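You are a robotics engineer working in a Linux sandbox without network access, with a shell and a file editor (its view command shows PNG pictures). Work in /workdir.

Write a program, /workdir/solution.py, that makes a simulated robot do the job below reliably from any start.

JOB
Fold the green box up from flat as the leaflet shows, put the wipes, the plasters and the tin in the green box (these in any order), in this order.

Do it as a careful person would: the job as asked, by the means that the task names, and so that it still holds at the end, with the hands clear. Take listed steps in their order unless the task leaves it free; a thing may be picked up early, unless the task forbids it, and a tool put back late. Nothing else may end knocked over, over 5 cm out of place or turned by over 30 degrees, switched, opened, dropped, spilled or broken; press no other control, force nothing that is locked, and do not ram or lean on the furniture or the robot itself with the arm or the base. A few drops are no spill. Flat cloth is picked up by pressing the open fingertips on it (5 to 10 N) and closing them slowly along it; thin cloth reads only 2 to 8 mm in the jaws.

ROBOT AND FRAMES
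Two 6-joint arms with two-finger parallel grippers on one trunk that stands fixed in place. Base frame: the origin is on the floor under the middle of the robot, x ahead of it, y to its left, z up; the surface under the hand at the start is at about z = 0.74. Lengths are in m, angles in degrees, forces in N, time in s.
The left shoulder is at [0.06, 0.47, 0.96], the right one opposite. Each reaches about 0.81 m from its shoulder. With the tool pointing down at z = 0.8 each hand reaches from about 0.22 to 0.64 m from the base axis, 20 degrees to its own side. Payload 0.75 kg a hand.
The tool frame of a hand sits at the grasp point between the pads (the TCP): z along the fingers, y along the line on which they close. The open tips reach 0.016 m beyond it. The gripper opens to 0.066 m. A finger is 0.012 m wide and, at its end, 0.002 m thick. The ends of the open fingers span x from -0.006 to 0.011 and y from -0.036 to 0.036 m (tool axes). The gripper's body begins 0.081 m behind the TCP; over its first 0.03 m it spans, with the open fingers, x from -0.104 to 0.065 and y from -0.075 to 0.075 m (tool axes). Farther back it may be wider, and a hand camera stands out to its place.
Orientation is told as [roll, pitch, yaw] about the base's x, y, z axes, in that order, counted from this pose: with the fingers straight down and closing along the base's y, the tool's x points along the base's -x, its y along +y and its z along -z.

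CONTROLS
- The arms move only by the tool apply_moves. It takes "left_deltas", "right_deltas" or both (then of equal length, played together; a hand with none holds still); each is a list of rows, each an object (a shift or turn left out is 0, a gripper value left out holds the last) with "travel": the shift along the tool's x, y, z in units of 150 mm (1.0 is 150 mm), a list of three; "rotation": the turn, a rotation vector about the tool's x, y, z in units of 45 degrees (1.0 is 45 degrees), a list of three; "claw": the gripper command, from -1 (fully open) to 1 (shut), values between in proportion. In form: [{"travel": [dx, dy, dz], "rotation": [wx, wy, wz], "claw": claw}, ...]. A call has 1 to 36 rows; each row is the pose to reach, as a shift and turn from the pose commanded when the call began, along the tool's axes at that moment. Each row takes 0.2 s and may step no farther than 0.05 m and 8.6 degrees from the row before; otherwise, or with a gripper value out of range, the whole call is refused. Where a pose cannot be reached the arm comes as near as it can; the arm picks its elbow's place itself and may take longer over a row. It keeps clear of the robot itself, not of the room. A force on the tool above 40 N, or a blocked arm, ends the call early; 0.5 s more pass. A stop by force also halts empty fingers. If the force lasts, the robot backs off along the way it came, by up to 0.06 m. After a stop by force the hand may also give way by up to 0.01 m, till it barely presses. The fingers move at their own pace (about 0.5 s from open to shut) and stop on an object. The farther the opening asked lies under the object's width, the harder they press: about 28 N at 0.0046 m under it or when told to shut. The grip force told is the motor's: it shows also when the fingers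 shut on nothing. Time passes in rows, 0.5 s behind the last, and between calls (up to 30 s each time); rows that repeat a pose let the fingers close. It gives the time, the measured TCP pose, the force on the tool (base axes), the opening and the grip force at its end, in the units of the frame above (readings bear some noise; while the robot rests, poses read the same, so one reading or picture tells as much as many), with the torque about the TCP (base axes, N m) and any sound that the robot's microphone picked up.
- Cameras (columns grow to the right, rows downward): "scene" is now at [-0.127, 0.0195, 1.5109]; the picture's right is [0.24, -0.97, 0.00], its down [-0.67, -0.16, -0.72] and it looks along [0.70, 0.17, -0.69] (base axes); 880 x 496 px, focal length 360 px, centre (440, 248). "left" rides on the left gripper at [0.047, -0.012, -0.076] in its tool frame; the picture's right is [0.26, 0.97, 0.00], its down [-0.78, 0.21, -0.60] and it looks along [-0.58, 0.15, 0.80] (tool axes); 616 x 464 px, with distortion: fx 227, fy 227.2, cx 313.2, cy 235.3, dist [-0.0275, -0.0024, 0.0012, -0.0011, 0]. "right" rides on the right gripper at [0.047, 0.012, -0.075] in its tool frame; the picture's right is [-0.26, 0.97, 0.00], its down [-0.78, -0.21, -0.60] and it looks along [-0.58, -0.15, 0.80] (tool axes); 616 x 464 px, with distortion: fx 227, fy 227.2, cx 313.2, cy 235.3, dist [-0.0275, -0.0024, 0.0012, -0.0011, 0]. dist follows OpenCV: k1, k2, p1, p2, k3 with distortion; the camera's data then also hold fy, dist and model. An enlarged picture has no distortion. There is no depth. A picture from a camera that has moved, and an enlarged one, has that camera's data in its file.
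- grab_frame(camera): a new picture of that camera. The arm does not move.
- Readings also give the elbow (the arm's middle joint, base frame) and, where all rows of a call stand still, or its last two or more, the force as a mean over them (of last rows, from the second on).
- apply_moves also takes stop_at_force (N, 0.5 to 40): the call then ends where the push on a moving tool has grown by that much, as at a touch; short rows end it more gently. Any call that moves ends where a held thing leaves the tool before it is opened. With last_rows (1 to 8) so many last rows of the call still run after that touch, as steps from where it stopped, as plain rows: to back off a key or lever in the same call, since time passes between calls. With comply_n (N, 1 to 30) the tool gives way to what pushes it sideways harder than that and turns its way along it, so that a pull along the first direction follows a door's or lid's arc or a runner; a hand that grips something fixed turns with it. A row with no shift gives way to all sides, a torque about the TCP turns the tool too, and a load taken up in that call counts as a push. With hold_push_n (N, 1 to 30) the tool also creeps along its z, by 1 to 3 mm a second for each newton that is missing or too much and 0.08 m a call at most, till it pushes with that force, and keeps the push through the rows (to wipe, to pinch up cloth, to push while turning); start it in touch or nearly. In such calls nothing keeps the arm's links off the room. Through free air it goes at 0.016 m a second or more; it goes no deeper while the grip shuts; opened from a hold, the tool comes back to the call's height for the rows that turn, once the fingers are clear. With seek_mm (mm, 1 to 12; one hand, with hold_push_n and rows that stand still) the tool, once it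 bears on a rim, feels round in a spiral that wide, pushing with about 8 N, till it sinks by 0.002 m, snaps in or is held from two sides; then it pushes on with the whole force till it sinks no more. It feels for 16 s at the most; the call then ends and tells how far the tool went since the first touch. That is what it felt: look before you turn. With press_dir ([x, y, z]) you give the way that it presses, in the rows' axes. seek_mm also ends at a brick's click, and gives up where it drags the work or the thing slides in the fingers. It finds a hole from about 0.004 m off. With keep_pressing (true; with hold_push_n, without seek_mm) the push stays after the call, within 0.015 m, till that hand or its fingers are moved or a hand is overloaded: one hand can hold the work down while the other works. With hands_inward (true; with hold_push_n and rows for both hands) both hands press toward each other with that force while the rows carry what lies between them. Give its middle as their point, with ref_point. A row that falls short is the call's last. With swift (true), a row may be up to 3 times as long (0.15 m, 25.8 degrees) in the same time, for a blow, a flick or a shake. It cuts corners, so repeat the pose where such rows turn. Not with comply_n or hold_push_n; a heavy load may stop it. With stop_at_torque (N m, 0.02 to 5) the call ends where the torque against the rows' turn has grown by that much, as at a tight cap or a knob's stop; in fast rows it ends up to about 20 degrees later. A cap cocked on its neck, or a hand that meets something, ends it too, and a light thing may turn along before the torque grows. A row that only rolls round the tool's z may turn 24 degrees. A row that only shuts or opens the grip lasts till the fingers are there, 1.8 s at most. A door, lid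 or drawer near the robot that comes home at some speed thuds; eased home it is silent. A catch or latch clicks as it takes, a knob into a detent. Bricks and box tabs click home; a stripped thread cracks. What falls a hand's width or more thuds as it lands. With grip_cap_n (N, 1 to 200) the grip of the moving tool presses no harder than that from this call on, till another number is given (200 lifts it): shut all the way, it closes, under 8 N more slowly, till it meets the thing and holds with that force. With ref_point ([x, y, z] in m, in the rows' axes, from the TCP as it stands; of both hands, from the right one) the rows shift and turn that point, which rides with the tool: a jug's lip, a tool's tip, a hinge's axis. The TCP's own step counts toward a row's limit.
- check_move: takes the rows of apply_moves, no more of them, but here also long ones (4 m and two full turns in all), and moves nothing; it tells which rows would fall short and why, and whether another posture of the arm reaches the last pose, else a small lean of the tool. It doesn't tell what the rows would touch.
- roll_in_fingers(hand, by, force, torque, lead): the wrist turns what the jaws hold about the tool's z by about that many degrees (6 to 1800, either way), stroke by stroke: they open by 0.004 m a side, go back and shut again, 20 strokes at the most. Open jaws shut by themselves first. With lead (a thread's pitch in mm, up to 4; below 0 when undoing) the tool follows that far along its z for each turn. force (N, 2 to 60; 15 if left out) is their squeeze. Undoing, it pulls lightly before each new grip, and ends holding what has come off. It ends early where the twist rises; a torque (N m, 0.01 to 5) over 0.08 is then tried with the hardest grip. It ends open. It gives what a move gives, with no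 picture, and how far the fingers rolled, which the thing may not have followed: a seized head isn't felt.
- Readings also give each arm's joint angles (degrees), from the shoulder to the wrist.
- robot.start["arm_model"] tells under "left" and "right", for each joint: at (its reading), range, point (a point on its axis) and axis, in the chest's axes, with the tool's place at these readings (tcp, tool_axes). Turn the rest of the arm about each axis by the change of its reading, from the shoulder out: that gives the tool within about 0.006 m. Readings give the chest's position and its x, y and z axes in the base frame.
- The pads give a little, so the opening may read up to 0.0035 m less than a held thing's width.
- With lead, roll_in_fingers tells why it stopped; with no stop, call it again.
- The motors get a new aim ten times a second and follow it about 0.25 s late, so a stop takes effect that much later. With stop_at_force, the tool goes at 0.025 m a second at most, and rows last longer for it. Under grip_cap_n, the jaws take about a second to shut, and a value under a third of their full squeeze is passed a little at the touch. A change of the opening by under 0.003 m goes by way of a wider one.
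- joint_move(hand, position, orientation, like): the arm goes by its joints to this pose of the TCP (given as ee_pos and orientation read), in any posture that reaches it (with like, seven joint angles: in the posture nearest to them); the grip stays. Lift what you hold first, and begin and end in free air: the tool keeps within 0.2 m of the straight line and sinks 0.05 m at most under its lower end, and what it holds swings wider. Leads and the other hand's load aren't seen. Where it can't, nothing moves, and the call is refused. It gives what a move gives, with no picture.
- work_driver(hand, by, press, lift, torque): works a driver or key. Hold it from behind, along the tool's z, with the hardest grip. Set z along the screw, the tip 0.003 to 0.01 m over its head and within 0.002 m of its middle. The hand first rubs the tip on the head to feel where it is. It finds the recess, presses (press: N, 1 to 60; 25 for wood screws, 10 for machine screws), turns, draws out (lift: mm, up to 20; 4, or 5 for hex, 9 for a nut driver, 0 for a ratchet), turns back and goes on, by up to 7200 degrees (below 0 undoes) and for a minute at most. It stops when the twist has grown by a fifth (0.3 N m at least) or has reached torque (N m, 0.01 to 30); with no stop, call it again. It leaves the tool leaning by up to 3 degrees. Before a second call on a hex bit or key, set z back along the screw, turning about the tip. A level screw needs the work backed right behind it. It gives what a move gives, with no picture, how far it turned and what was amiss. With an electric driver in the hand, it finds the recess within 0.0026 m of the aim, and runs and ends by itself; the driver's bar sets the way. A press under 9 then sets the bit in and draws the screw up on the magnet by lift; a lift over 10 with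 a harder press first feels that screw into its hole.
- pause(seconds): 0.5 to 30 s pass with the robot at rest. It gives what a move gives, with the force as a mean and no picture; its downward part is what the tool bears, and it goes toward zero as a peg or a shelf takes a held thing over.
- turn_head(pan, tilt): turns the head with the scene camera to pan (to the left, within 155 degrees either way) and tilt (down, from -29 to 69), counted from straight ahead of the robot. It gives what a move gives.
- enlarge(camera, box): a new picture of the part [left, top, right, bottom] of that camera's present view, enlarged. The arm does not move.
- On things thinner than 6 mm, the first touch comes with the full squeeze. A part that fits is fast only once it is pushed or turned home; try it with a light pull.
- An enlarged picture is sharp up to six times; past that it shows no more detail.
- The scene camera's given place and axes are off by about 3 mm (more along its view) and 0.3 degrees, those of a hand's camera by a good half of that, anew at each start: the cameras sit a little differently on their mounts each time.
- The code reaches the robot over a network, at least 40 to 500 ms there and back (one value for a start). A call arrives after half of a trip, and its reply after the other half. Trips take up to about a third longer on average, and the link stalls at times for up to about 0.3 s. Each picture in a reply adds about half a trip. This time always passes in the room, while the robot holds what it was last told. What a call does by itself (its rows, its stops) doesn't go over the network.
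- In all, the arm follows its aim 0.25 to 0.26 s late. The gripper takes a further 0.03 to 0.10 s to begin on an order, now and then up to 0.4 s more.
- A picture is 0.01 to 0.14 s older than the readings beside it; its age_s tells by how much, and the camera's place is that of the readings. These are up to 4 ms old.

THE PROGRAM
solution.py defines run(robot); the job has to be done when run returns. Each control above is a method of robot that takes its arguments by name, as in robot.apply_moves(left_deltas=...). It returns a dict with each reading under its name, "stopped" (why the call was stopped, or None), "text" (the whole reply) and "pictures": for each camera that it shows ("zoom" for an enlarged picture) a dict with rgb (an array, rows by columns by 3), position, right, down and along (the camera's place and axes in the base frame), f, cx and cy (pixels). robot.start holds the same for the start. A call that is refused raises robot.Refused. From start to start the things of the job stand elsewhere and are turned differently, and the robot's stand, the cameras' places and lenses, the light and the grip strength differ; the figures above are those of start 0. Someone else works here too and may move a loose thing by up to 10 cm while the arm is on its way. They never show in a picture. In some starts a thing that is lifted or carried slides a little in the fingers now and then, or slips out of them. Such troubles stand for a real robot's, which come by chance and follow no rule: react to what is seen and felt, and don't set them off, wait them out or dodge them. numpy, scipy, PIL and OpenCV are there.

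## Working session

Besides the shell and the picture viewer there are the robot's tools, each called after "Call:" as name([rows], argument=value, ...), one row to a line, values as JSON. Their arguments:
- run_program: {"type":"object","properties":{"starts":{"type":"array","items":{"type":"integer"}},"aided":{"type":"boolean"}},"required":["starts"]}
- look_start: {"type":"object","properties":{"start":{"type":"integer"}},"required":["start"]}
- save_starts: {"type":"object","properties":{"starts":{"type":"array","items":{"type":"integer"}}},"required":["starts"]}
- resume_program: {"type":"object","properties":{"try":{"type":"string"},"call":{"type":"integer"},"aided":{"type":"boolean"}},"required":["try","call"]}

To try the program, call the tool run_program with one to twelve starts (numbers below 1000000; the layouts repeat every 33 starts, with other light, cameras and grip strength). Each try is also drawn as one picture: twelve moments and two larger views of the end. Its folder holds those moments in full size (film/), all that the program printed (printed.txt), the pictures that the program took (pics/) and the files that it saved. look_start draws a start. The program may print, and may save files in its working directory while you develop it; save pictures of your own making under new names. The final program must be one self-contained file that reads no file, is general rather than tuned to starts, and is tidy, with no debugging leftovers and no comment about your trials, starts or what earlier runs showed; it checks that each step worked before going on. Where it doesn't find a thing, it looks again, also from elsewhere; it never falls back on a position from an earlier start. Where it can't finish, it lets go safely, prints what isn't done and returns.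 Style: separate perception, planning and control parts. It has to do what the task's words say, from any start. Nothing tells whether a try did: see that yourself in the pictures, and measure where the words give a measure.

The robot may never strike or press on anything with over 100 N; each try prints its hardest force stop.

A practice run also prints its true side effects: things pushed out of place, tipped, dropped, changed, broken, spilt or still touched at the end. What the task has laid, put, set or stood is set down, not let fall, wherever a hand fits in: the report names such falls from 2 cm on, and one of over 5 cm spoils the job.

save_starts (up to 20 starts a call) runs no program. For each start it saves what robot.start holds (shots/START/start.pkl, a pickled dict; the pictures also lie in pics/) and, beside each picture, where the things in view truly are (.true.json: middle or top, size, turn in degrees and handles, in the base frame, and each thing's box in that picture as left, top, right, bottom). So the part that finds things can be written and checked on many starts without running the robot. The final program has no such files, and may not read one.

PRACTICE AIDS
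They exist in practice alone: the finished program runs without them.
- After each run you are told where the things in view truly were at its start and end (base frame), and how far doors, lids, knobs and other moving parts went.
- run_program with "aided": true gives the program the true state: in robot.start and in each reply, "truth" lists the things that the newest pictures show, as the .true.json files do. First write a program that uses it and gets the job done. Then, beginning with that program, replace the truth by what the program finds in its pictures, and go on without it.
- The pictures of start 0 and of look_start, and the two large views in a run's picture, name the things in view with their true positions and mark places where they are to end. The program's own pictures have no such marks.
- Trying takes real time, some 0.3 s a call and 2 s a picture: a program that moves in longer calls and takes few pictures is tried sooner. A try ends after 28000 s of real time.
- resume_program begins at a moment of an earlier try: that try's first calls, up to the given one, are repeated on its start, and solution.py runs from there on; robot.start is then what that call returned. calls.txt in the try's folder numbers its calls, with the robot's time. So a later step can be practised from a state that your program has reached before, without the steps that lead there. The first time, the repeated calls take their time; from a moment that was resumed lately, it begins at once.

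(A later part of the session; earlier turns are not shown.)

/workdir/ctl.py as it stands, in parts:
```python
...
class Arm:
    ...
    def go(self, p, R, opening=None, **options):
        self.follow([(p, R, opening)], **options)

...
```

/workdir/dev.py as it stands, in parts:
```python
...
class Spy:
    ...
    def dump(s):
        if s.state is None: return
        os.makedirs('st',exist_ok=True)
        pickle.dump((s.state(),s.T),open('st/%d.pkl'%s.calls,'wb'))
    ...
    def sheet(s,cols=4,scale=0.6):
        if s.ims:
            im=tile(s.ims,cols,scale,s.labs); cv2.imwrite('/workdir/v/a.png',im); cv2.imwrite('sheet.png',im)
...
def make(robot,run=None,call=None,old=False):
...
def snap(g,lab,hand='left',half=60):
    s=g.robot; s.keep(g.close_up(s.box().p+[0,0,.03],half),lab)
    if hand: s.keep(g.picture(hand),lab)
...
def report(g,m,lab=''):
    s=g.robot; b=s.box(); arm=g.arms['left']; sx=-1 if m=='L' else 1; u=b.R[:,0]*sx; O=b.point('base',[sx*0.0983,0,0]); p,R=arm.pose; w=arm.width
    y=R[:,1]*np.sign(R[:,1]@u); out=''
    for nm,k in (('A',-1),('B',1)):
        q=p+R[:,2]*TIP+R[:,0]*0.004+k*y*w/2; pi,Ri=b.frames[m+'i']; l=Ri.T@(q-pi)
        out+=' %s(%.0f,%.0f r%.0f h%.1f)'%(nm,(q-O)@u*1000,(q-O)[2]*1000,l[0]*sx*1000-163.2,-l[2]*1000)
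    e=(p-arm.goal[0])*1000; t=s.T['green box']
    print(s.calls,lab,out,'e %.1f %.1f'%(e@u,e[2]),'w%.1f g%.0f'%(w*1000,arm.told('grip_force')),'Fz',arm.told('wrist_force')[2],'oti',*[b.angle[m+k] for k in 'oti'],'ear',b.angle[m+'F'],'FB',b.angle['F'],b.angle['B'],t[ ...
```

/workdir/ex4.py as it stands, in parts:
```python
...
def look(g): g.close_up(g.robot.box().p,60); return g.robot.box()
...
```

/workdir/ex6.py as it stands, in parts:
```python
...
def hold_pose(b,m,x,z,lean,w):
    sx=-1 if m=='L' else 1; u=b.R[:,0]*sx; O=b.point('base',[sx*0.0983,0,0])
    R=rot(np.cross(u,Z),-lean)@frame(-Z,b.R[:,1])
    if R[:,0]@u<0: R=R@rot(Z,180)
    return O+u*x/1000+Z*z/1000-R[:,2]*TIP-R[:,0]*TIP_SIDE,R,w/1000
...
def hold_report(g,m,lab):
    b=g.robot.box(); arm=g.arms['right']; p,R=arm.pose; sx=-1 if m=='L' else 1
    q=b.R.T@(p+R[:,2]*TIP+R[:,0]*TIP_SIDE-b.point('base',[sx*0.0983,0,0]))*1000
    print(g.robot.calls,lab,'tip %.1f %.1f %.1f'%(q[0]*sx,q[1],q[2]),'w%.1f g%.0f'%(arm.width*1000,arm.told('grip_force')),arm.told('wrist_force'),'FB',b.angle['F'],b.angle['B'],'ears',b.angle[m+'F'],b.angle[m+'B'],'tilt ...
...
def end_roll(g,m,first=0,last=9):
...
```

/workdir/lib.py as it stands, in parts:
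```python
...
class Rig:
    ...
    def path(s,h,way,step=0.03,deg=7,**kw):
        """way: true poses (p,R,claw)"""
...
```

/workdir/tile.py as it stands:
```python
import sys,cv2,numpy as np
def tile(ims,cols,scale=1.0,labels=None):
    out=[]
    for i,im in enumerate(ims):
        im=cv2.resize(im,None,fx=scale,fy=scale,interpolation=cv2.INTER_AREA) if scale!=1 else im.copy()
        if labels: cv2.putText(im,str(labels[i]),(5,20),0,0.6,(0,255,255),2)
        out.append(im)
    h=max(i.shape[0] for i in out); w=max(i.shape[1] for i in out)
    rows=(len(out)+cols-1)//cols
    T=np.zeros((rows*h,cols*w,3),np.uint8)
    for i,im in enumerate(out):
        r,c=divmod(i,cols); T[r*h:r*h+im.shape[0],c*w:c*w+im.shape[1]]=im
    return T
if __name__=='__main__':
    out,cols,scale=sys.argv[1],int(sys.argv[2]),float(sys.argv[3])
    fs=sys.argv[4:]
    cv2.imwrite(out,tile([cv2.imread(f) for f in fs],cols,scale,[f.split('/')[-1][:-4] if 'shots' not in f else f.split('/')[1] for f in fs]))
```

```bash
cd /workdir && cat vis.py; cat ex3.py | head -30; sed -n 1,134p lib.py | grep -n "def calibrate" -A25
```

```text
from kin import *
TABLE_Z = 0.74
CARD = 0.0028


class Picture:
    """A camera picture with its lens; place (p, R) is filled in by the estimator."""

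    def __init__(self, data, source, reading=None):
        self.source, self.reading, self.rgb = source, reading, data["rgb"]
        self.told_p = np.array(data["position"], float)
        self.told_R = Rotation.from_matrix(np.array([data["right"], data["down"], data["along"]]).T).as_matrix()
        self.p, self.R = self.told_p, self.told_R
        self.f = np.array([data["f"], data.get("fy", data["f"])])
        self.c = np.array([data["cx"], data["cy"]]) - 0.5
        self.k = np.array(data.get("dist", np.zeros(5)), float)
        image = self.rgb.astype(np.float32)
        self.light = image.mean(2)
        r, g, b = cv2.split(cv2.GaussianBlur(image, (0, 0), 0.8))
        self.green = (((g - np.maximum(r, (r + b) / 2)) > 0.075 * (r + g + b + 20)) & (g > b)).astype(np.float32)

    def local(self, P):
        return (P - self.p) @ self.R

    def project(self, P):
        Q = self.local(P)
        z = np.maximum(Q[..., 2], 0.01)
        x, y, k = Q[..., 0] / z, Q[..., 1] / z, self.k
        r2 = np.minimum(x * x + y * y, 4.0)
        g = 1 + k[0] * r2 + k[1] * r2 * r2
        return np.stack([x * g + 2 * k[2] * x * y + k[3] * (r2 + 2 * x * x),
                         y * g + k[2] * (r2 + 2 * y * y) + 2 * k[3] * x * y], -1) * self.f + self.c

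    def ahead(self, P, spread=1.8):
        Q = self.local(P)
        return (Q[..., 2] > 0.015) & (np.hypot(Q[..., 0], Q[..., 1]) < spread * Q[..., 2])

    def holds(self, uv, margin=3):
        h, w = self.light.shape
        return (uv[..., 0] > margin) & (uv[..., 0] < w - 1 - margin) & (uv[..., 1] > margin) & (uv[..., 1] < h - 1 - margin)

    def on_plane(self, uv, z):
        K = np.array([[self.f[0], 0, self.c[0]], [0, self.f[1], self.c[1]], [0, 0, 1]])
        xy = cv2.undistortPointsIter(np.array(uv, float).reshape(-1, 1, 2), K, self.k, None, None, (3, 30, 1e-9))[:, 0]
        rays = np.c_[xy, np.ones(len(xy))] @ self.R.T
        return self.p + rays * ((z - self.p[2]) / rays[:, 2:])


def sample(image, uv):
    return cv2.remap(image, uv[..., 0].astype(np.float32), uv[..., 1].astype(np.float32), cv2.INTER_LINEAR)


def build_panels():
    P = {"base": dict(parent=None, poly=[(98.3, -61.5), (98.3, 61.5), (-98.3, 61.5), (-98.3, -61.5)])}
    for sy, n in ((-1, "F"), (1, "B")):
        P[n] = dict(parent="base", pivot=(0, 61.5 * sy), axis=(sy, 0, 0), poly=[(95, 61.5 * sy), (95, 119.5 * sy), (-95, 119.5 * sy), (-95, 61.5 * sy)])
        for sx, m in ((-1, "L"), (1, "R")):
            P[m + n] = dict(parent=n, pivot=(95 * sx, 0), axis=(0, -sx, 0), poly=[(x * sx, y * sy) for x, y in [(95, 64), (149, 65), (152, 67.6), (152, 102.2), (127, 115.5), (95, 117.3)]])
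    for sx, m in ((-1, "L"), (1, "R")):
        for n, par, x0, x1, y0, y1 in (("o", "base", 98.3, 156.3, 63, 63), ("t", m + "o", 156.3, 163.2, 59, 58.7), ("i", m + "t", 163.2, 219.2, 58.7, 56.3)):
            P[m + n] = dict(parent=par, pivot=(x0 * sx, 0), axis=(0, -sx, 0), poly=[(x0 * sx, -y0), (x1 * sx, -y1), (x1 * sx, y1), (x0 * sx, y0)])
    for n, p in P.items():
        poly = np.array(p["poly"]) / 1000
        if np.sum(poly[:, 0] * np.roll(poly[:, 1], -1) - poly[:, 1] * np.roll(poly[:, 0], -1)) < 0:
            poly = poly[::-1]
        pts, tan = [], []
        for a, b in zip(poly, np.roll(poly, -1, 0)):
            L = np.linalg.norm(b - a)
            k = max(1, int(L / 0.006))
            pts += [a + (b - a) * (i + 0.5) / k for i in range(k)]
            tan += [(b - a) / L] * k
        p["poly"], p["pts"], p["tan"] = (np.c_[np.array(a), np.zeros(len(a))] for a in (poly, pts, tan))
        p["line"] = [n] + (P[p["parent"]]["line"] if p["parent"] else [])
        if p["parent"]:
            p["pivot"], p["axis"] = np.r_[p["pivot"], 0] / 1000, np.array(p["axis"], float)
    return P


PANELS = build_panels()
HINGES = [n for n in PANELS if n != "base"]
MOVES_WITH = np.array([[h in p["line"] for h in HINGES] for p in PANELS.values()], float)


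class Box:
    """Pose of the blank (x, y, z, two tilts, yaw) and the angles of its creases."""

    def __init__(self, x):
        self.x = np.array(x, float)
        self.p, self.yaw = self.x[:3], self.x[5]
        self.R = turn([self.x[3], self.x[4], 0]) @ rot(Z, self.yaw)
        self.angle = dict(zip(HINGES, self.x[6:]))
        self.frames = {"base": (self.p, self.R)}
        for n in HINGES:
            d = PANELS[n]
            (p, R), H = self.frames[d["parent"]], rot(d["axis"], self.angle[n])
            self.frames[n] = (p + R @ (d["pivot"] - H @ d["pivot"]), R @ H)

    def point(self, panel, local):
        p, R = self.frames[panel]
        return np.asarray(local) @ R.T + p

    def place(self, index, local):
        p, R = (np.array([f[i] for f in self.frames.values()]) for i in (0, 1))
        return p[index] + np.einsum("nij,nj->ni", R[index], local)

    def with_angles(self, **angles):
        return Box(np.r_[self.x[:6], [angles.get(n, self.angle[n]) for n in HINGES]])


def silhouette(box, pic):
    mask = np.zeros(pic.light.shape, np.uint8)
    for n, (p, R) in box.frames.items():
        W = box.point(n, np.r_[PANELS[n]["pts"], PANELS[n]["poly"]])
        W = np.r_[W + R[:, 2] * CARD / 2, W - R[:, 2] * CARD / 2]
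        W = W[pic.ahead(W, 2.4)]
        if len(W) > 2:
            cv2.fillConvexPoly(mask, cv2.convexHull(np.round(pic.project(W) * 8).astype(np.int32)), 1, cv2.LINE_8, 3)
    return mask


def outline(box, pic):
    """Model points on the silhouette: panel index, point in the blank, pixel, outward normal."""
    mask, out = silhouette(box, pic).astype(np.float32), []
    for k, (n, (p, R)) in enumerate(box.frames.items()):
        L, T = PANELS[n]["pts"], PANELS[n]["tan"]
        P = box.point(n, L)
        uv = pic.project(P)
        t = pic.project(P + T @ R.T * 1e-3) - uv
        nr = np.c_[t[:, 1], -t[:, 0]] / (np.linalg.norm(t, axis=1, keepdims=True) + 1e-9)
        nr *= np.where(((pic.project(P + np.cross(T, Z) @ R.T * 1e-3) - uv) * nr).sum(1) < 0, -1, 1)[:, None]
        face = np.where(((pic.project(P + R[:, 2] * 1e-3) - uv) * nr).sum(1) < 0, -1, 1)
        L = L + np.outer(face, Z) * CARD / 2
        P = box.point(n, L)
        uv = pic.project(P)
        ok = pic.ahead(P) & pic.holds(uv) & (sample(mask, uv[:, None] + nr[:, None] * np.array([[2.0], [3.5], [6]])).max(1) < 0.3)
        out.append(np.c_[np.full(len(L), k), L, uv, nr][ok])
    o = np.concatenate(out)
    return o[:, 0].astype(int), o[:, 1:4], o[:, 4:6], o[:, 6:8]


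def find_edges(pic, uv, nr, reach):
    """Offset along each normal of the nearest step from green card to a lighter ground."""
    m = 5
    s = np.arange(-reach - m, reach + m + 1)
    S = uv[:, None] + nr[:, None] * s[:, None]
    G, L, inside = sample(pic.green, S), sample(pic.light, S), pic.holds(S, 0)

    def w(A, k):
        return A[:, m + k:len(s) - m + k]

    before, step, after = w(L, 0) - w(L, -2), w(L, 1) - w(L, -1), w(L, 2) - w(L, 0)
    ok = (step >= after) & (step > before) & (step > 8) & w(inside, 4) & w(inside, -4) & (w(L, 3) > 1.25 * w(L, -3))
    ok &= (np.maximum.reduce([w(G, -2), w(G, -3), w(G, -5)]) > 0.5) & (w(G, 2) + w(G, 3) + w(G, 4) < 0.5)
    cost = np.where(ok, np.abs(s[m:-m]), 1e3)
    i, j = np.arange(len(uv)), cost.argmin(1)
    a, b, c = before[i, j], step[i, j], after[i, j]
    return s[m:-m][j] + np.clip(0.5 * (a - c) / np.minimum(a - 2 * b + c, -1e-3), -1, 1), cost[i, j] < 1e3


ARM_SPREAD = [0.5, 0.6, 0.6, 2.5, 2.5, 2.5] + [0.006] * 3 + [0.3] * 3
MOUNT_SPREAD = [0.002] * 3 + [0.25] * 3
SCENE_SPREAD = [0.003, 0.003, 0.006, 0.3, 0.3, 0.3]
SHOT_SPREAD = np.array([0.0005] * 3 + [0.12] * 3)
BOX = slice(0, 18)
ARM = {"left": slice(18, 30), "right": slice(30, 42)}
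MOUNT = {"left": slice(42, 48), "right": slice(48, 54), "scene": slice(54, 60)}
RAD = np.pi / 180


class Estimator:
    """One Gaussian belief over the box, the arms' joint offsets and the cameras' mounts."""

    def __init__(self):
        spread = np.r_[np.ones(18), ARM_SPREAD, ARM_SPREAD, MOUNT_SPREAD, MOUNT_SPREAD, SCENE_SPREAD]
        self.x, self.C = np.zeros(60), np.diag(spread ** 2)

    @property
    def box(self):
        return Box(self.x[BOX])

    def reset(self, index, value, spread):
        self.x[index] = value
        self.C[index, :] = 0
        self.C[:, index] = 0
        self.C[index, index] = np.square(spread)

    def loosen(self, shift=0.0, yaw=0.0, tilt=0.0, **angles):
        spread = np.r_[shift, shift, tilt * 0.002, tilt, tilt, yaw, [angles.get(n, 0) for n in HINGES]]
        self.C[BOX, BOX] += np.diag(spread ** 2)

    def expect(self, spread, **angles):
        for n, a in angles.items():
            self.reset(6 + HINGES.index(n), a, spread)

    def true_tool(self, hand, reading, x=None):
        """True tool pose for a reading (position, axes, joints), with the joints' axes."""
        e, (p, R, q) = (self.x if x is None else x)[ARM[hand]], reading
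        p0, R0 = chain(hand, q)[:2]
        p1, R1, axes, points = chain(hand, q + e[:6])
        B, s = turn(e[9:]), SHOULDER[hand]
        return s + e[6:9] + B @ (p1 + p - p0 - s), B @ R1 @ R0.T @ R, axes, points + e[6:9]

    def as_read(self, hand, p, R):
        """The pose and joints that the arm reads when its tool is truly at (p, R), or None."""
        e, s = self.x[ARM[hand]], SHOULDER[hand]
        B = turn(e[9:]).T
        q = joints_for(hand, s + B @ (p - s - e[6:9]), B @ R)
        return None if q is None else (*chain(hand, q - e[:6])[:2], q - e[:6])

    def locate(self, pic, x=None, shot=np.zeros(6)):
        """Sets the picture's true place; returns the motions (column, turn, pivot, shift) it depends on."""
        x = self.x if x is None else x
        p, R, motions, none = pic.told_p, pic.told_R, [], np.zeros(3)
        if pic.source != "scene":
            tp, tR, axes, points = self.true_tool(pic.source, pic.reading, x)
            D, first = tR @ pic.reading[1].T, ARM[pic.source].start
            p, R = tp + D @ (p - pic.reading[0]), D @ R
            motions += [(first + i, axes[i], points[i], none) for i in range(6)]
            motions += [(first + 6 + i, none, none, e) for i, e in enumerate((X, Y, Z))]
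            motions += [(first + 9 + i, e, points[0], none) for i, e in enumerate((X, Y, Z))]
        m, first = x[MOUNT[pic.source]] + shot, MOUNT[pic.source].start
        pic.p, pic.R = p + R @ m[:3], R @ turn(m[3:])
        motions += [(first + i, none, none, R[:, i]) for i in range(3)]
        return motions + [(first + 3 + i, R[:, i], pic.p, none) for i in range(3)]

    def linearise(self, pic, x, shot, index, local, nr):
        """Projected model points and the derivatives of their offsets along the normals."""
        box, motions = Box(x[BOX]), self.locate(pic, x, shot)
        P = box.place(index, local)
        uv = pic.project(P)
        g = np.stack([((pic.project(P + e * 1e-5) - uv) * nr).sum(1) / 1e-5 for e in (X, Y, Z)], 1)
        moment, J = np.cross(P, g), np.zeros((len(P), len(x)))

        def rate(axis, pivot):
            return (moment @ axis + g @ np.cross(pivot, axis)) * RAD

        J[:, :3] = g
        for i, axis in enumerate((X, Y, box.R[:, 2])):
            J[:, 3 + i] = rate(axis, box.p)
        for i, n in enumerate(HINGES):
            J[:, 6 + i] = MOVES_WITH[index, i] * rate(box.frames[n][1] @ PANELS[n]["axis"], box.point(n, PANELS[n]["pivot"]))
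        for column, axis, pivot, shift in motions:
            J[:, column] = -rate(axis, pivot) - g @ shift
        return uv, J

    def fit(self, pics, reaches=(30, 30, 20, 12, 8, 4, 3, 3), commit=True):
        """Aligns the model's outline with the pictures; returns the matched points per picture."""
        n, k = len(self.x), len(pics)
        prior, state = np.r_[self.x, np.zeros(6 * k)], np.r_[self.x, np.zeros(6 * k)]
        C = np.diag(np.r_[np.zeros(n), np.tile(SHOT_SPREAD, k)] ** 2)
        C[:n, :n] = self.C
        info = np.linalg.inv(C)
        for reach in reaches:
            matches = []
            for i, pic in enumerate(pics):
                self.locate(pic, state[:n], state[n + 6 * i:n + 6 * i + 6])
                index, local, uv, nr = outline(Box(state[BOX]), pic)
                if len(index):
                    d, ok = find_edges(pic, uv, nr, reach)
                    matches.append((i, index[ok], local[ok], (uv + nr * d[:, None])[ok], nr[ok]))
            for _ in range(3):
                H, b, good = info.copy(), info @ (state - prior), [0] * k
                for i, index, local, target, nr in matches:
                    own = slice(n + 6 * i, n + 6 * i + 6)
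                    uv, J = self.linearise(pics[i], state[:n], state[own], index, local, nr)
                    J = np.c_[J, np.zeros((len(J), 6 * k))]
                    J[:, own] = J[:, MOUNT[pics[i].source]]
                    r, scale = ((uv - target) * nr).sum(1), max(0.8, reach / 4)
                    w = 1 / (scale ** 2 + r ** 2) / 2
                    H, b = H + J.T @ (J * w[:, None]), b + J.T @ (w * r)
                    good[i] = int((np.abs(r) < 1.5).sum())
                state = state - np.linalg.solve(H, b)
        if commit:
            self.x, self.C = state[:n], np.linalg.inv(H)[:n, :n]
        return good


def draw(pic, box, scale=1):
    im = np.ascontiguousarray(cv2.resize(pic.rgb[..., ::-1], None, fx=scale, fy=scale))
    idx, L, uv, nr = outline(box, pic)
    if len(idx):
        d, ok = find_edges(pic, uv, nr, 3)
        for u, o in zip(uv, ok):
            cv2.circle(im, tuple(np.round((u + .5) * scale - .5).astype(int)), 1, (255, 0, 255) if o else (0, 0, 255), -1)
    return im
from dev import *
def best_flip(poses):
    c=[]
    for f in (0,1):
        qs=[joints_for('left',p,R@rot(Z,180*f)) for p,R in poses]
        if any(q is None for q in qs): c.append(999); continue
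        qs=np.array(qs); c.append(np.abs(qs[:,5]).max()+(500 if np.abs(np.diff(qs[:,5])).max()>180 else 0))
    return int(np.argmin(c))
def tuck4(g,m,lean=42,r=29,cap=8,snaps=()):
    arm=g.arms['left']; b=g.robot.box(); sx=-1 if m=='L' else 1; a0=sum(b.angle[m+k] for k in 'oti')
    u=b.R[:,0]*sx; axis=np.cross(u,Z); O=b.point('base',[sx*0.0983,0,0])
    def tip(psi):
        o=min(90,b.angle[m+'o']+(psi-a0)*0.55); t=min(48,(psi-o)*0.55); d=lambda a:np.array([np.cos(a*RAD),np.sin(a*RAD)])
        return 58*d(o)+6.9*d(o+t)+r*d(psi)
    Rv=frame(-Z,u)
    def hold(side,x,z,roll,w):
        Q=rot(axis,roll); R=Q@Rv
        return O+u*x/1000+Z*z/1000-side*Q@u*w/2000-R[:,2]*TIP-R[:,0]*TIP_SIDE,R,w/1000
    if best_flip([hold(0,*tip(a),min(a-90,lean),0)[:2] for a in (a0,90,160)]): Rv=Rv@rot(Z,180)
    def seg(side,*keys):
        way=[]
        for a,c in zip(keys,keys[1:]):
            k=int(max(2,abs(c[3]-a[3])//4,abs(c[2]-a[2])//5,np.hypot(c[0]-a[0],c[1]-a[1])//4))
            way+=[hold(side,*v) for v in lerp(a,c,k)]
        return way
    def run(lab,way,**kw):
        arm.follow(way,loaded=True,**kw); report(g,m,lab)
        if lab in snaps: snap(g,lab)
    p,R,_=hold(0,*tip(a0),a0-90,0)
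    arm.swing(p-R[:,2]*0.06,R,0.03); arm.go(p,R); arm.settle(); report(g,m,'at')
101:def calibrate(g,hands=('left',)):
102-    b=g.T['green box']; c=np.r_[b['centre'][:2],TABLE_Z+CARD/2]
103-    g.est.reset(np.arange(18),np.r_[c,0,0,b['yaw'],np.zeros(12)],np.r_[3e-4,3e-4,1e-4,.02,.02,.3,[.05]*12])
104-    for h in hands:
105-        sh=SHOULDER[h]; az=np.degrees(np.arctan2(c[1]-sh[1],c[0]-sh[0])); pics=[]; k=1 if h=='left' else -1
106-        far=np.linalg.norm((c-sh)[:2]); lean=np.clip((far-0.5)*200,0,50); back=rot(Z,az)@X*max(0.02,far-0.58)
107-        for dz,roll,pitch,spin in((.17,0,5,0),(.12,25,-10,70),(.12,-25,-10,-70),(.14,0,-20,20)):
108-            R=rot(Z,az)@rot(X,roll)@rot(Y,pitch-lean)@rot(Z,spin)@R_DOWN
109-            g.free(h,c+[0,0,dz]-back,R,claw=-1,quiet=True); pics.append(g.grab(h))
110-            if len(pics)==1:
111-                e=Estimator(); e.x=g.est.x.copy(); e.C=g.est.C.copy(); g.est.fit(pics,reaches=(40,40,25,12,8,4,3))
112-            else: print(g.est.fit(pics[-1:]))
113-        print('calib',h,g.est.x[ARM[h]],g.est.x[MOUNT[h]])
114-
115-class Jaw:
116-    """Anchor finger A and pushing finger B in the plane across a crease. O on crease at floor level, u outward."""
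117-    def __init__(s,g,h,O,u,flip=None,pitch=0):
118-        s.g,s.h,s.O,s.u=g,h,np.array(O),unit(u); s.axis=np.cross(s.u,Z)
119-        R=frame(-Z,s.u); s.R=pick(h,s.O,R) if flip is None else (R@rot(Z,180) if flip else R)
120-        s.R=rot(s.u,pitch)@s.R
121-    def pose(s,D,roll,w,press):
122-        Q=rot(s.axis,roll); R=Q@s.R
123-        return s.O-s.u*D+Q@s.u*w/2-R[:,2]*TIP-R[:,0]*0.004-Z*press,R
124-    def run(s,way,**kw):
125-        return s.g.path(s.h,[(*s.pose(*a),claw_for(a[2])) for a in way],**kw)
126-def truth_box(g):
```

View /workdir/start0/pics/000_scene.png

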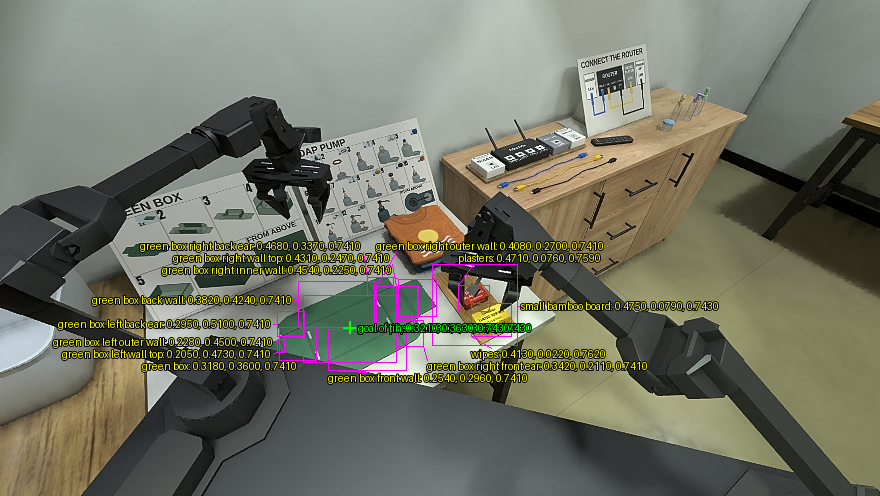

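```bash
cd /workdir
for r in 038 040 043; do echo == $r; cut -c1-170 runs/${r}_start9/printed.txt | tail -28; done
```

```text
== 038
276 close  A(-38,70 r36 h1.3) B(-6,70 r5 h8.5) e 0.9 1.1 w32.0 g0 Fz -0.3 oti 86.9 69.8 10.2 ear 93.2 FB 77.6 77.6 c [0.403, 0.274, 0.741] -125.0 0
277 66  A(-38,68 r36 h1.4) B(-6,68 r4 h6.9) e 0.4 2.1 w32.1 g0 Fz 3.7 oti 86.7 70.0 13.5 ear 92.7 FB 77.6 77.6 c [0.404, 0.274, 0.741] -125.0 0
278 63  A(-38,64 r36 h1.0) B(-6,64 r4 h3.4) e -0.0 1.4 w32.1 g1 Fz 4.1 oti 86.7 68.6 20.5 ear 92.4 FB 77.7 77.7 c [0.404, 0.274, 0.741] -125.0 0
279 60  A(-39,62 r36 h0.8) B(-6,62 r3 h0.8) e -0.2 1.7 w32.4 g0 Fz 6.0 oti 86.7 67.7 25.6 ear 92.3 FB 77.7 77.7 c [0.404, 0.274, 0.741] -125.0 0
280 57  A(-39,62 r36 h0.8) B(-6,62 r3 h0.7) e -0.2 4.5 w32.4 g0 Fz 13.3 oti 86.6 67.9 25.7 ear 92.2 FB 77.8 77.8 c [0.404, 0.274, 0.741] -125.0 0
281 54  A(-39,61 r36 h0.6) B(-6,61 r4 h0.5) e -0.2 7.3 w32.4 g0 Fz 20.8 oti 86.5 68.2 25.6 ear 92.0 FB 77.8 77.8 c [0.404, 0.274, 0.741] -125.0 0
282 51  A(-38,61 r36 h0.8) B(-6,61 r4 h0.6) e 0.2 10.4 w32.4 g0 Fz 26.9 oti 86.3 68.6 25.6 ear 91.5 FB 77.9 77.9 c [0.405, 0.273, 0.741] -125.0 0
285 in  A(-37,61 r36 h0.9) B(-4,61 r4 h0.7) e -1.9 9.4 w32.4 g0 Fz 24.5 oti 84.4 69.8 26.3 ear 88.1 FB 78.2 78.2 c [0.405, 0.273, 0.741] -125.0 0
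286 out  A(-37,61 r36 h0.9) B(-4,61 r4 h0.7) e 2.2 9.4 w32.4 g0 Fz 22.3 oti 84.3 70.1 26.1 ear 88.0 FB 78.3 78.3 c [0.405, 0.273, 0.741] -125.0 0
287 lift  A(-38,62 r36 h1.5) B(-7,67 r5 h6.6) e 0.2 1.8 w32.1 g0 Fz -0.4 oti 85.8 68.8 26.1 ear 89.9 FB 78.4 78.4 c [0.404, 0.274, 0.741] -125.0 0
288 lift  A(-36,70 r37 h1.5) B(-4,70 r5 h7.6) e 1.4 0.7 w32.1 g0 Fz -1.6 oti 84.4 63.8 21.1 ear 88.1 FB 78.4 78.4 c [0.404, 0.275, 0.741] -126.0 0
== 040
272 erect 89.1|2.5/10/1 | [0.4, 0.275, 0.741] -124.0 t0 F=82 B=74.6 LF=77.4 RF=77.6 LB=74.4 RB=75.3 Ro=42.5 Rt=1.1 Ri=1.2
280 erect 88.1|2.3/10/-2 | [0.401, 0.275, 0.741] -124.0 t0 F=81.8 B=80.7 LF=77.4 RF=77.4 LB=74.4 RB=76.3 Ro=42.2 Rt=1.1 Ri=1.2
284 grasp  A(67,62 r26 h-0.8) B(68,61 r26 h1.0) e -1.4 -2.5 w1.8 g30 Fz 0.4 oti 41.3 1.7 2.0 ear 77.0 FB 81.8 80.6 c [0.401, 0.275, 0.742] -124.0 0
285 up  A(-24,82 r26 h-1.4) B(-22,83 r26 h1.1) e 4.1 4.1 w2.5 g11 Fz 8.5 oti 91.2 27.7 16.2 ear 93.8 FB 77.3 76.2 c [0.405, 0.274, 0.741] -125.0 0
286 cock  A(-48,55 r35 h-20.8) B(-30,72 r24 h1.3) e 3.3 2.4 w24.8 g2 Fz 4.5 oti 92.1 52.2 15.0 ear 98.7 FB 77.3 76.5 c [0.405, 0.274, 0.741] -125.0 0
287 closed  A(-35,71 r29 h1.4) B(-35,71 r29 h1.4) e 0.2 1.6 w0.0 g5 Fz 2.6 oti 91.5 58.9 12.3 ear 98.9 FB 77.6 77.4 c [0.405, 0.274, 0.741] -125.0 0
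288 open  A(-38,70 r38 h1.2) B(23,70 r-21 h14.3) e -0.5 1.2 w60.2 g0 Fz 1.3 oti 84.6 69.7 13.2 ear 88.2 FB 78.6 78.3 c [0.404, 0.274, 0.741] -125.0 0
289 over  A(-36,69 r36 h1.0) B(5,47 r-9 h-11.8) e 1.3 0.8 w46.2 g1 Fz 0.9 oti 84.9 71.6 11.7 ear 89.1 FB 78.6 78.3 c [0.404, 0.274, 0.741] -126.0 0
290 down  A(-37,63 r35 h0.9) B(4,42 r-7 h-18.0) e 1.4 0.9 w46.4 g0 Fz 2.7 oti 85.6 71.0 21.1 ear 90.2 FB 78.7 78.4 c [0.404, 0.274, 0.741] -126.0 0
291 down  A(-38,55 r35 h0.9) B(5,39 r-4 h-22.9) e 0.4 3.7 w46.4 g1 Fz 3.5 oti 87.3 65.9 37.6 ear 91.3 FB 78.7 78.7 c [0.404, 0.274, 0.741] -126.0 0
292 down  A(-31,45 r33 h1.2) B(3,36 r9 h-24.4) e 0.8 3.6 w35.2 g2 Fz 3.7 oti 87.1 60.0 65.2 ear 88.8 FB 78.8 78.9 c [0.404, 0.273, 0.741] -125.0 0
  !! 293 [('stopped in row 3 (left hand)', 'the held thing left the tool; the commanded pose is now the measured one')]
294 down  A(-25,38 r32 h1.4) B(2,35 r18 h-21.6) e 0.4 4.2 w27.0 g2 Fz -0.4 oti 88.2 52.6 90.1 ear 89.1 FB 79.3 79.3 c [0.402, 0.273, 0.742] -125.0 0
295 down  A(-18,37 r29 h0.7) B(2,36 r21 h-17.4) e -0.5 5.6 w19.8 g10 Fz 2.3 oti 88.9 50.7 103.4 ear 89.3 FB 79.7 79.7 c [0.404, 0.272, 0.741] -124.0 0
296 mid  A(-14,35 r29 h0.6) B(1,35 r24 h-13.9) e -1.7 13.1 w15.2 g24 Fz 19.3 oti 89.4 51.6 111.7 ear 89.4 FB 80.4 80.4 c [0.405, 0.271, 0.741] -124.0 0
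297 shut  A(-8,33 r28 h0.8) B(1,33 r28 h-7.9) e 1.1 11.4 w8.7 g28 Fz 13.6 oti 90.4 57.5 120.8 ear 90.1 FB 81.6 81.6 c [0.405, 0.271, 0.742] -124.0 0
298 o  A(-18,33 r32 h1.2) B(3,33 r24 h-17.6) e 1.0 11.4 w20.5 g1 Fz 2.2 oti 88.8 54.6 103.4 ear 89.3 FB 82.1 82.0 c [0.402, 0.268, 0.741] -124.0 0
299 shut  A(-8,33 r28 h1.2) B(0,33 r28 h-6.7) e 0.9 11.4 w7.9 g28 Fz 0.6 oti 90.4 59.4 120.1 ear 90.0 FB 82.2 82.2 c [0.405, 0.271, 0.742] -124.0 0
300 o  A(-18,33 r32 h1.8) B(2,33 r24 h-17.1) e 0.5 11.4 w20.5 g0 Fz 0.8 oti 88.8 54.3 104.0 ear 89.3 FB 82.3 82.3 c [0.402, 0.268, 0.741] -124.0 0
301 shut  A(-8,33 r28 h1.6) B(-0,33 r28 h-6.4) e 1.0 11.4 w8.0 g28 Fz 0.4 oti 90.4 59.6 119.9 ear 90.0 FB 82.4 82.4 c [0.404, 0.271, 0.742] -124.0 0
302 o  A(-18,33 r32 h0.9) B(3,33 r24 h-18.1) e 1.4 11.4 w20.7 g1 Fz 1.0 oti 88.8 53.7 104.3 ear 89.3 FB 82.4 82.3 c [0.402, 0.268, 0.741] -124.0 0
303 shut  A(-8,33 r28 h1.3) B(0,33 r28 h-6.9) e 1.4 11.4 w8.2 g23 Fz 0.8 oti 90.4 60.0 119.5 ear 90.0 FB 82.5 82.4 c [0.404, 0.271, 0.742] -124.0 0
304 o  A(-18,33 r32 h1.5) B(2,33 r24 h-17.1) e 1.5 11.4 w20.2 g0 Fz 0.0 oti 88.8 54.2 104.2 ear 89.3 FB 82.5 82.5 c [0.402, 0.267, 0.741] -124.0 0
305 shut  A(-8,33 r28 h1.2) B(1,33 r28 h-7.0) e 1.0 11.4 w8.2 g25 Fz 2.1 oti 90.4 60.6 119.0 ear 90.0 FB 82.5 82.5 c [0.405, 0.271, 0.742] -124.0 0
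306 free  A(-27,29 r42 h1.2) B(3,29 r24 h-24.0) e 1.1 6.7 w30.5 g0 Fz 1.7 oti 87.8 51.5 96.8 ear 89.1 FB 82.5 82.5 c [0.4, 0.264, 0.741] -124.0 0
== 043
320 nip  A(71,1 r6 h-2.8) B(120,-1 r55 h0.2) e 3.7 5.6 w48.7 g11 Fz 13.5 oti -2.0 0.7 2.3 ear 77.4 FB 89.4 90.1 c [0.386, 0.191, 0.742] -116.0 0
321 roll  A(70,6 r8 h-0.7) B(104,38 r55 h2.0) e 4.3 8.2 w47.0 g15 Fz 16.8 oti -0.2 2.8 43.6 ear 91.0 FB 89.4 90.1 c [0.386, 0.191, 0.741] -116.0 0
322 off  A(62,8 r-0 h-8.0) B(111,51 r60 h-34.9) e 0.3 -0.6 w65.8 g0 Fz -2.6 oti -0.0 0.1 17.6 ear 98.2 FB 89.4 90.3 c [0.386, 0.191, 0.742] -116.0 0
326 press  A(60,0 r-5 h-2.7) B(125,-3 r57 h19.6) e -1.3 4.0 w65.8 g0 Fz 12.5 oti -0.6 0.1 17.6 ear 77.7 FB 89.4 90.3 c [0.386, 0.191, 0.742] -116.0 0
327 nip  A(63,1 r-1 h-2.1) B(116,-2 r48 h16.0) e -1.5 4.5 w52.6 g6 Fz 10.7 oti -0.8 0.3 18.0 ear 77.7 FB 89.4 90.2 c [0.386, 0.191, 0.742] -116.0 0
328 roll  A(66,6 r5 h-1.1) B(98,38 r47 h16.3) e 1.1 6.0 w45.1 g5 Fz 10.9 oti -0.1 6.6 61.3 ear 99.8 FB 89.4 90.3 c [0.386, 0.191, 0.741] -116.0 0
329 off  A(62,8 r2 h-8.4) B(109,55 r67 h-22.8) e 0.4 0.4 w66.0 g0 Fz -2.4 oti 0.0 1.2 31.2 ear 103.0 FB 89.4 90.9 c [0.386, 0.19, 0.741] -116.0 0
333 down  A(55,1 r-8 h-5.6) B(122,2 r49 h28.7) e -0.4 2.1 w66.1 g0 Fz 9.4 oti -0.2 1.2 31.2 ear 77.7 FB 89.4 90.8 c [0.386, 0.19, 0.742] -116.0 0
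334 close  A(62,1 r1 h-2.8) B(70,4 r2 h5.3) e 6.0 3.1 w8.3 g0 Fz 6.7 oti -0.1 9.8 90.7 ear 77.7 FB 89.4 90.9 c [0.386, 0.19, 0.741] -116.0 0
335 ease  A(60,3 r2 h-5.0) B(68,6 r3 h3.7) e 5.7 0.6 w8.8 g0 Fz -0.6 oti 1.3 9.6 91.2 ear 77.7 FB 89.4 90.9 c [0.386, 0.19, 0.741] -116.0 0
336 grasp  A(62,5 r3 h-1.5) B(64,6 r3 h0.5) e 5.5 1.2 w2.0 g19 Fz -0.1 oti 1.2 11.1 97.1 ear 77.7 FB 89.4 90.9 c [0.386, 0.19, 0.741] -116.0 0
337 o30  A(61,33 r25 h1.6) B(63,34 r25 h3.6) e 10.6 0.5 w2.0 g19 Fz -1.5 oti 6.7 9.0 85.9 ear 77.7 FB 89.4 90.8 c [0.385, 0.189, 0.75] -116.0 5
338 o60  A(58,55 r46 h-2.8) B(60,56 r47 h-0.5) e 24.8 1.4 w2.4 g19 Fz -1.2 oti 7.1 8.9 78.4 ear 77.7 FB 89.4 90.8 c [0.384, 0.185, 0.758] -116.0 10
339 o94  A(58,63 r55 h-10.3) B(60,63 r56 h-8.3) e 0.1 1.4 w2.0 g19 Fz -1.4 oti 5.5 5.8 74.3 ear 77.7 FB 82.1 80.7 c [0.359, 0.132, 0.762] -116.0 12
340 o55  A(59,51 r44 h-2.8) B(61,51 r45 h-0.8) e -1.4 -0.2 w2.0 g19 Fz 1.0 oti 5.3 5.9 81.7 ear 77.7 FB 81.9 80.7 c [0.375, 0.163, 0.758] -116.0 9
342 left  A(49,127 r92 h-88.3) B(78,134 r115 h-68.9) e -0.4 1.0 w29.9 g0 Fz -0.7 oti 0.2 1.2 51.8 ear 77.6 FB 81.8 80.7 c [0.366, 0.145, 0.741] -116.0 0
flap 37.54853460169101 30.79883190738808
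348 p1  A(48,85 r58 h-64.2) B(112,74 r87 h-5.5) e -0.1 -0.6 w65.7 g0 Fz -2.8 oti 0.5 1.2 51.7 ear 77.6 FB 81.7 80.7 c [0.364, 0.142, 0.741] -116.0 0
349 p2  A(15,68 r25 h-80.0) B(75,39 r37 h-15.4) e -0.4 -0.6 w65.7 g0 Fz 0.7 oti 0.5 1.2 51.7 ear 77.6 FB 81.7 80.7 c [0.364, 0.142, 0.741] -116.0 0
350 over  A(15,68 r24 h-80.1) B(56,46 r31 h-34.5) e -0.8 -0.3 w46.1 g0 Fz 0.2 oti 0.5 1.2 51.7 ear 77.6 FB 81.7 80.7 c [0.364, 0.142, 0.741] -116.0 0
351 down  A(14,59 r16 h-75.8) B(55,39 r25 h-30.5) e -0.9 -1.0 w46.1 g0 Fz 1.6 oti 0.5 1.2 51.7 ear 77.6 FB 81.7 80.7 c [0.364, 0.142, 0.741] -116.0 0
352 down  A(16,48 r9 h-67.7) B(55,34 r21 h-27.5) e -0.8 -0.8 w41.9 g0 Fz -0.8 oti 0.5 1.2 51.7 ear 77.6 FB 81.7 80.7 c [0.364, 0.142, 0.741] -116.0 0
353 down  A(20,39 r4 h-58.8) B(57,30 r19 h-23.8) e -0.7 -0.8 w37.9 g0 Fz -1.4 oti 0.5 1.2 51.7 ear 77.6 FB 81.7 80.7 c [0.364, 0.142, 0.741] -116.0 0
354 down  A(31,32 r5 h-46.1) B(56,28 r17 h-23.4) e -0.0 -0.4 w25.8 g0 Fz -0.5 oti 0.5 1.2 51.7 ear 77.6 FB 81.7 80.7 c [0.364, 0.142, 0.741] -116.0 0
355 down  A(38,28 r6 h-38.4) B(55,27 r16 h-23.6) e -0.9 -0.8 w17.8 g0 Fz -0.7 oti 0.5 1.2 51.7 ear 77.6 FB 81.7 80.7 c [0.364, 0.142, 0.741] -116.0 0
356 mid  A(43,24 r6 h-31.1) B(55,24 r13 h-21.7) e -1.0 -0.2 w11.7 g0 Fz 1.2 oti 0.5 1.2 51.7 ear 77.6 FB 81.7 80.7 c [0.364, 0.142, 0.741] -116.0 0
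357 shut  A(49,23 r9 h-26.2) B(49,23 r9 h-26.1) e -0.9 -0.5 w0.2 g25 Fz 1.0 oti 0.5 1.2 51.7 ear 77.6 FB 81.7 80.7 c [0.364, 0.142, 0.741] -116.0 0
358 open  A(34,23 r-0 h-38.1) B(64,23 r18 h-14.1) e -1.0 -0.6 w29.8 g0 Fz 0.8 oti 0.5 1.2 51.7 ear 77.6 FB 81.7 80.7 c [0.364, 0.142, 0.741] -116.0 0
```

```bash
cd /workdir && cat > solution.py <<'E'
import os,sys
sys.path.insert(0,"/workdir")
from ex6 import *
def run(robot):
    spy,g=make(robot,'043_start9',336); arm=g.arms['left']
    try:
        b=look(g); r=g.arms['right']; r.go(*hold_pose(b,'R',-14,41,18,35),bearing=True,step=0.005); hold_report(g,'R','in')
        end_roll(g,'L',3); snap(g,'end'); hold_report(g,'R','end')
    except (Interrupted,AssertionError) as e: print('INT',str(e)[:100]); report(g,'L'); snap(g,'int')
    finally: spy.dump(); spy.sheet(2,1)
E
sed -i "s/'FB',b.angle\['F'\],b.angle\['B'\],t\['centre'\]\[:2\]/'FB',b.angle['F'],b.angle['B'],t['centre'][:2]/" dev.py; cat pr.sh
```

```text
#!/bin/bash
d=$(ls -d /workdir/runs/* | tail -1); cut -c1-${1:-220} $d/printed.txt | head -${2:-1000}
```

Call:
resume_program(try="043_start9", call=336, aided=true)

```text
start 9: the program ran to its end; ended at 552 s after 15 calls; force stops 0; side effects: none; picture: runs/045_start9/film.png
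truly, at the start (base frame, m): green box middle [0.352, 0.179, 0.741], turned -60.0 degrees; wipes middle [0.447, -0.154, 0.762], turned -46.0 degrees; green box inside top [0.356, 0.181, 0.743], turned -60.0 degrees; plasters middle [0.501, -0.095, 0.759], turned -42.0 degrees; tin middle [0.555, -0.036, 0.761], turned -42.0 degrees; green box front wall middle [0.273, 0.134, 0.741], turned to 0.0 degrees (shut 90.0, open 0.0); green box right front ear middle [0.335, 0.028, 0.741], turned to 0.0 degrees (shut 90.0, open 0.0); green box left outer wall middle [0.289, 0.289, 0.741], turned to 0.0 degrees (shut 90.0, open 0.0); green box left front ear middle [0.214, 0.24, 0.741], turned to 0.0 degrees (shut 90.0, open 0.0); green box right inner wall middle [0.447, 0.012, 0.741], turned to 0.0 degrees (shut 90.0, open 0.0); green box back wall middle [0.431, 0.224, 0.741], turned to 0.0 degrees (shut 90.0, open 0.0); small bamboo board middle [0.504, -0.091, 0.743], turned -42.0 degrees; green box left wall top middle [0.273, 0.317, 0.741], turned to 0.0 degrees (shut 90.0, open 0.0); green box right wall top middle [0.431, 0.04, 0.741], turned to 0.0 degrees (shut 90.0, open 0.0); green box right outer wall middle [0.415, 0.068, 0.741], turned to 0.0 degrees (shut 90.0, open 0.0); green box left back ear middle [0.369, 0.329, 0.741], turned to 0.0 degrees (shut 90.0, open 0.0)
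truly, at the end (base frame, m): green box middle [0.366, 0.144, 0.741], turned -116.0 degrees; wipes middle [0.447, -0.154, 0.762], turned -46.0 degrees; green box inside top [0.369, 0.142, 0.743], turned -116.0 degrees; plasters middle [0.501, -0.095, 0.759], turned -42.0 degrees; tin middle [0.555, -0.036, 0.761], turned -42.0 degrees; green box right back ear middle [0.357, 0.036, 0.773], turned to 77.6 degrees (shut 90.0, open 0.0); green box back wall middle [0.425, 0.115, 0.77], turned to 80.7 degrees (shut 90.0, open 0.0); green box front wall middle [0.307, 0.173, 0.77], turned to 81.8 degrees (shut 90.0, open 0.0); green box right front ear middle [0.285, 0.07, 0.773], turned to 75.3 degrees (shut 90.0, open 0.0); green box right outer wall middle [0.312, 0.035, 0.759], turned to 37.4 degrees (shut 90.0, open 0.0); green box right wall top middle [0.301, 0.012, 0.779], turned to 1.0 degrees (shut 90.0, open 0.0); green box left inner wall middle [0.444, 0.305, 0.765], turned to 54.6 degrees (shut 90.0, open 0.0); green box right inner wall middle [0.29, -0.01, 0.799], turned to 1.0 degrees (shut 90.0, open 0.0); green box left back ear middle [0.446, 0.218, 0.773], turned to 74.6 degrees (shut 90.0, open 0.0); green box left front ear middle [0.375, 0.252, 0.773], turned to 77.7 degrees (shut 90.0, open 0.0); green box left wall top middle [0.436, 0.288, 0.742], turned to 1.2 degrees (shut 90.0, open 0.0)
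truly, parts that move: green box front wall turns from 90 (shut) to 0 (open) degrees: 0 at the start, 0 to 90.4 on the way, 81.8 at the end; green box right front ear turns from 90 (shut) to 0 (open) degrees: 0 at the start, 0 to 131.7 on the way, 75.3 at the end; green box left outer wall turns from 90 (shut) to 0 (open) degrees: 0 at the start, -2.5 to 9.4 on the way, 0.1 at the end; green box left front ear turns from 90 (shut) to 0 (open) degrees: 0 at the start, 0 to 103 on the way, 77.7 at the end; green box right inner wall turns from 90 (shut) to 0 (open) degrees: 0 at the start, 0 to 1.1 on the way, 1 at the end; green box back wall turns from 90 (shut) to 0 (open) degrees: 0 at the start, 0 to 92 on the way, 80.7 at the end; green box left wall top turns from 90 (shut) to 0 (open) degrees: 0 at the start, -0.1 to 11.1 on the way, 1.2 at the end; green box right wall top turns from 90 (shut) to 0 (open) degrees: 0 at the start, 0 to 1 on the way, 1 at the end
339 in tip -16.7 -0.7 49.9 w33.1 g0 [-1.8, -4.3, 9.3] FB 89.4 92.0 ears 109.7 112.1 tilt 0
341 o20  A(63,25 r20 h-0.6) B(65,25 r20 h1.5) e 6.0 -0.6 w2.1 g19 Fz -2.9 oti 3.5 7.7 82.9 ear 77.7 FB 89.4 91.5 [0.386, 0.189] -116.0 T4
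342 o45  A(60,48 r37 h-3.9) B(62,49 r37 h-1.8) e 2.2 -0.1 w2.1 g19 Fz -2.4 oti 9.4 6.2 74.8 ear 77.9 FB 90.4 86.6 [0.377, 0.171] -117.0 T8
343 o70  A(58,63 r56 h-10.7) B(60,64 r57 h-8.7) e -0.9 0.9 w2.1 g19 Fz -2.6 oti 5.2 5.4 75.1 ear 77.8 FB 82.2 80.8 [0.368, 0.148] -116.0 T12
344 o93  A(57,67 r60 h-13.2) B(60,67 r61 h-11.2) e -0.9 1.4 w2.1 g19 Fz -0.4 oti 4.5 4.9 74.9 ear 77.8 FB 82.0 80.7 [0.356, 0.127] -116.0 T13
345 o55  A(60,56 r50 h-7.5) B(62,56 r50 h-5.5) e -1.8 0.5 w2.1 g19 Fz 0.6 oti 4.4 4.9 77.7 ear 77.8 FB 81.9 80.7 [0.373, 0.159] -116.0 T11
347 left  A(53,133 r104 h-84.4) B(83,138 r124 h-62.0) e 0.1 0.8 w30.1 g0 Fz -0.8 oti 0.1 1.2 54.6 ear 77.7 FB 81.8 80.7 [0.366, 0.144] -116.0 T0
INT 
349   A(53,133 r104 h-84.4) B(83,138 r124 h-62.0) e 0.1 0.8 w30.1 g0 Fz -0.8 oti 0.1 1.2 54.6 ear 77.7 FB 81.8 80.7 [0.366, 0.144] -116.0 T0
```

```bash
cd /workdir
cut -c1-110 runs/042_start9/calls.txt | sed -n '288,316p'; cut -c1-200 runs/042_start9/printed.txt
```

```text
288 460.4 s apply_moves
289 461.6 s apply_moves
290 462.9 s apply_moves
291 465.1 s apply_moves
292 465.4 s grab_frame
293 465.8 s enlarge
294 466.9 s joint_move
295 471.3 s apply_moves
296 471.6 s grab_frame
297 474.1 s apply_moves
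298 474.4 s grab_frame
299 478.4 s apply_moves
300 478.7 s grab_frame
301 481.3 s apply_moves
302 481.5 s grab_frame
303 482.0 s enlarge
304 483.1 s apply_moves
305 484.6 s apply_moves
306 485.6 s apply_moves
307 486.5 s apply_moves
308 487.5 s apply_moves
309 489.0 s apply_moves
310 490.5 s apply_moves
311 491.9 s apply_moves
312 492.9 s apply_moves
313 493.9 s apply_moves
314 494.1 s enlarge
315 494.6 s grab_frame
calib [146] [ 0.1602 -0.2461 -0.0764  0.3608 -1.4572 -1.2044 -0.0032 -0.003   0.0007  0.0557 -0.0262  0.0577] [63.6484 38.8045 62.8193  0.1412 58.3767 -0.4044]
calib [118] [ 0.2709 -0.1764  0.0753  0.2089 -1.7936 -1.0233 -0.0037 -0.0031  0.0022  0.0685  0.0353  0.0975] [63.6314 36.5819 75.8927  0.3026 37.5263 49.4408]
calib [126] [ 0.2295 -0.1531  0.0926  0.2806 -1.888  -1.1255 -0.0037 -0.0028  0.0026  0.0418  0.0004  0.0826] [ 63.6504  41.3083  64.6683   0.1662  52.0238 -50.4264]
calib [126] [ 0.2244 -0.1321  0.0901  0.2972 -1.9251 -1.1454 -0.0037 -0.0028  0.0027  0.0397  0.007   0.0808] [63.6612 46.4518 58.5115  0.1414 55.0371 -0.3993]
[[  6.523  -25.9167  53.1938]
 [  7.3446  27.0443  53.775 ]]
307 above tip 7.1 0.1 62.3 w60.2 g0 [1.0, 3.5, -1.8] FB 81.7 80.7 ears 77.1 76.0 tilt 0
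308 (2, 60) tip 5.0 -0.7 59.5 w60.4 g0 [-1.3, -1.7, 5.8] FB 81.8 81.5 ears 77.0 76.6 tilt 0
309 (-2, 56) tip 3.2 -0.8 58.6 w55.2 g0 [0.3, -0.2, 9.6] FB 82.3 82.7 ears 79.5 79.8 tilt 0
310 (-5, 50) tip 2.9 -0.7 56.8 w49.3 g0 [-3.5, -3.9, 9.4] FB 84.7 85.0 ears 80.1 80.2 tilt 0
311 (-8, 44) tip 3.8 -0.5 55.1 w43.7 g0 [-1.1, -2.5, 9.8] FB 86.7 87.0 ears 80.4 80.9 tilt 1
312 (-11, 38) tip 1.9 -0.8 53.1 w36.5 g0 [-0.4, -0.1, 9.8] FB 88.1 88.5 ears 83.2 83.7 tilt 0
313 (-14, 33) tip 2.2 -0.0 52.0 w33.4 g0 [-0.9, -2.5, 10.9] FB 89.4 89.7 ears 83.7 84.1 tilt 1
```

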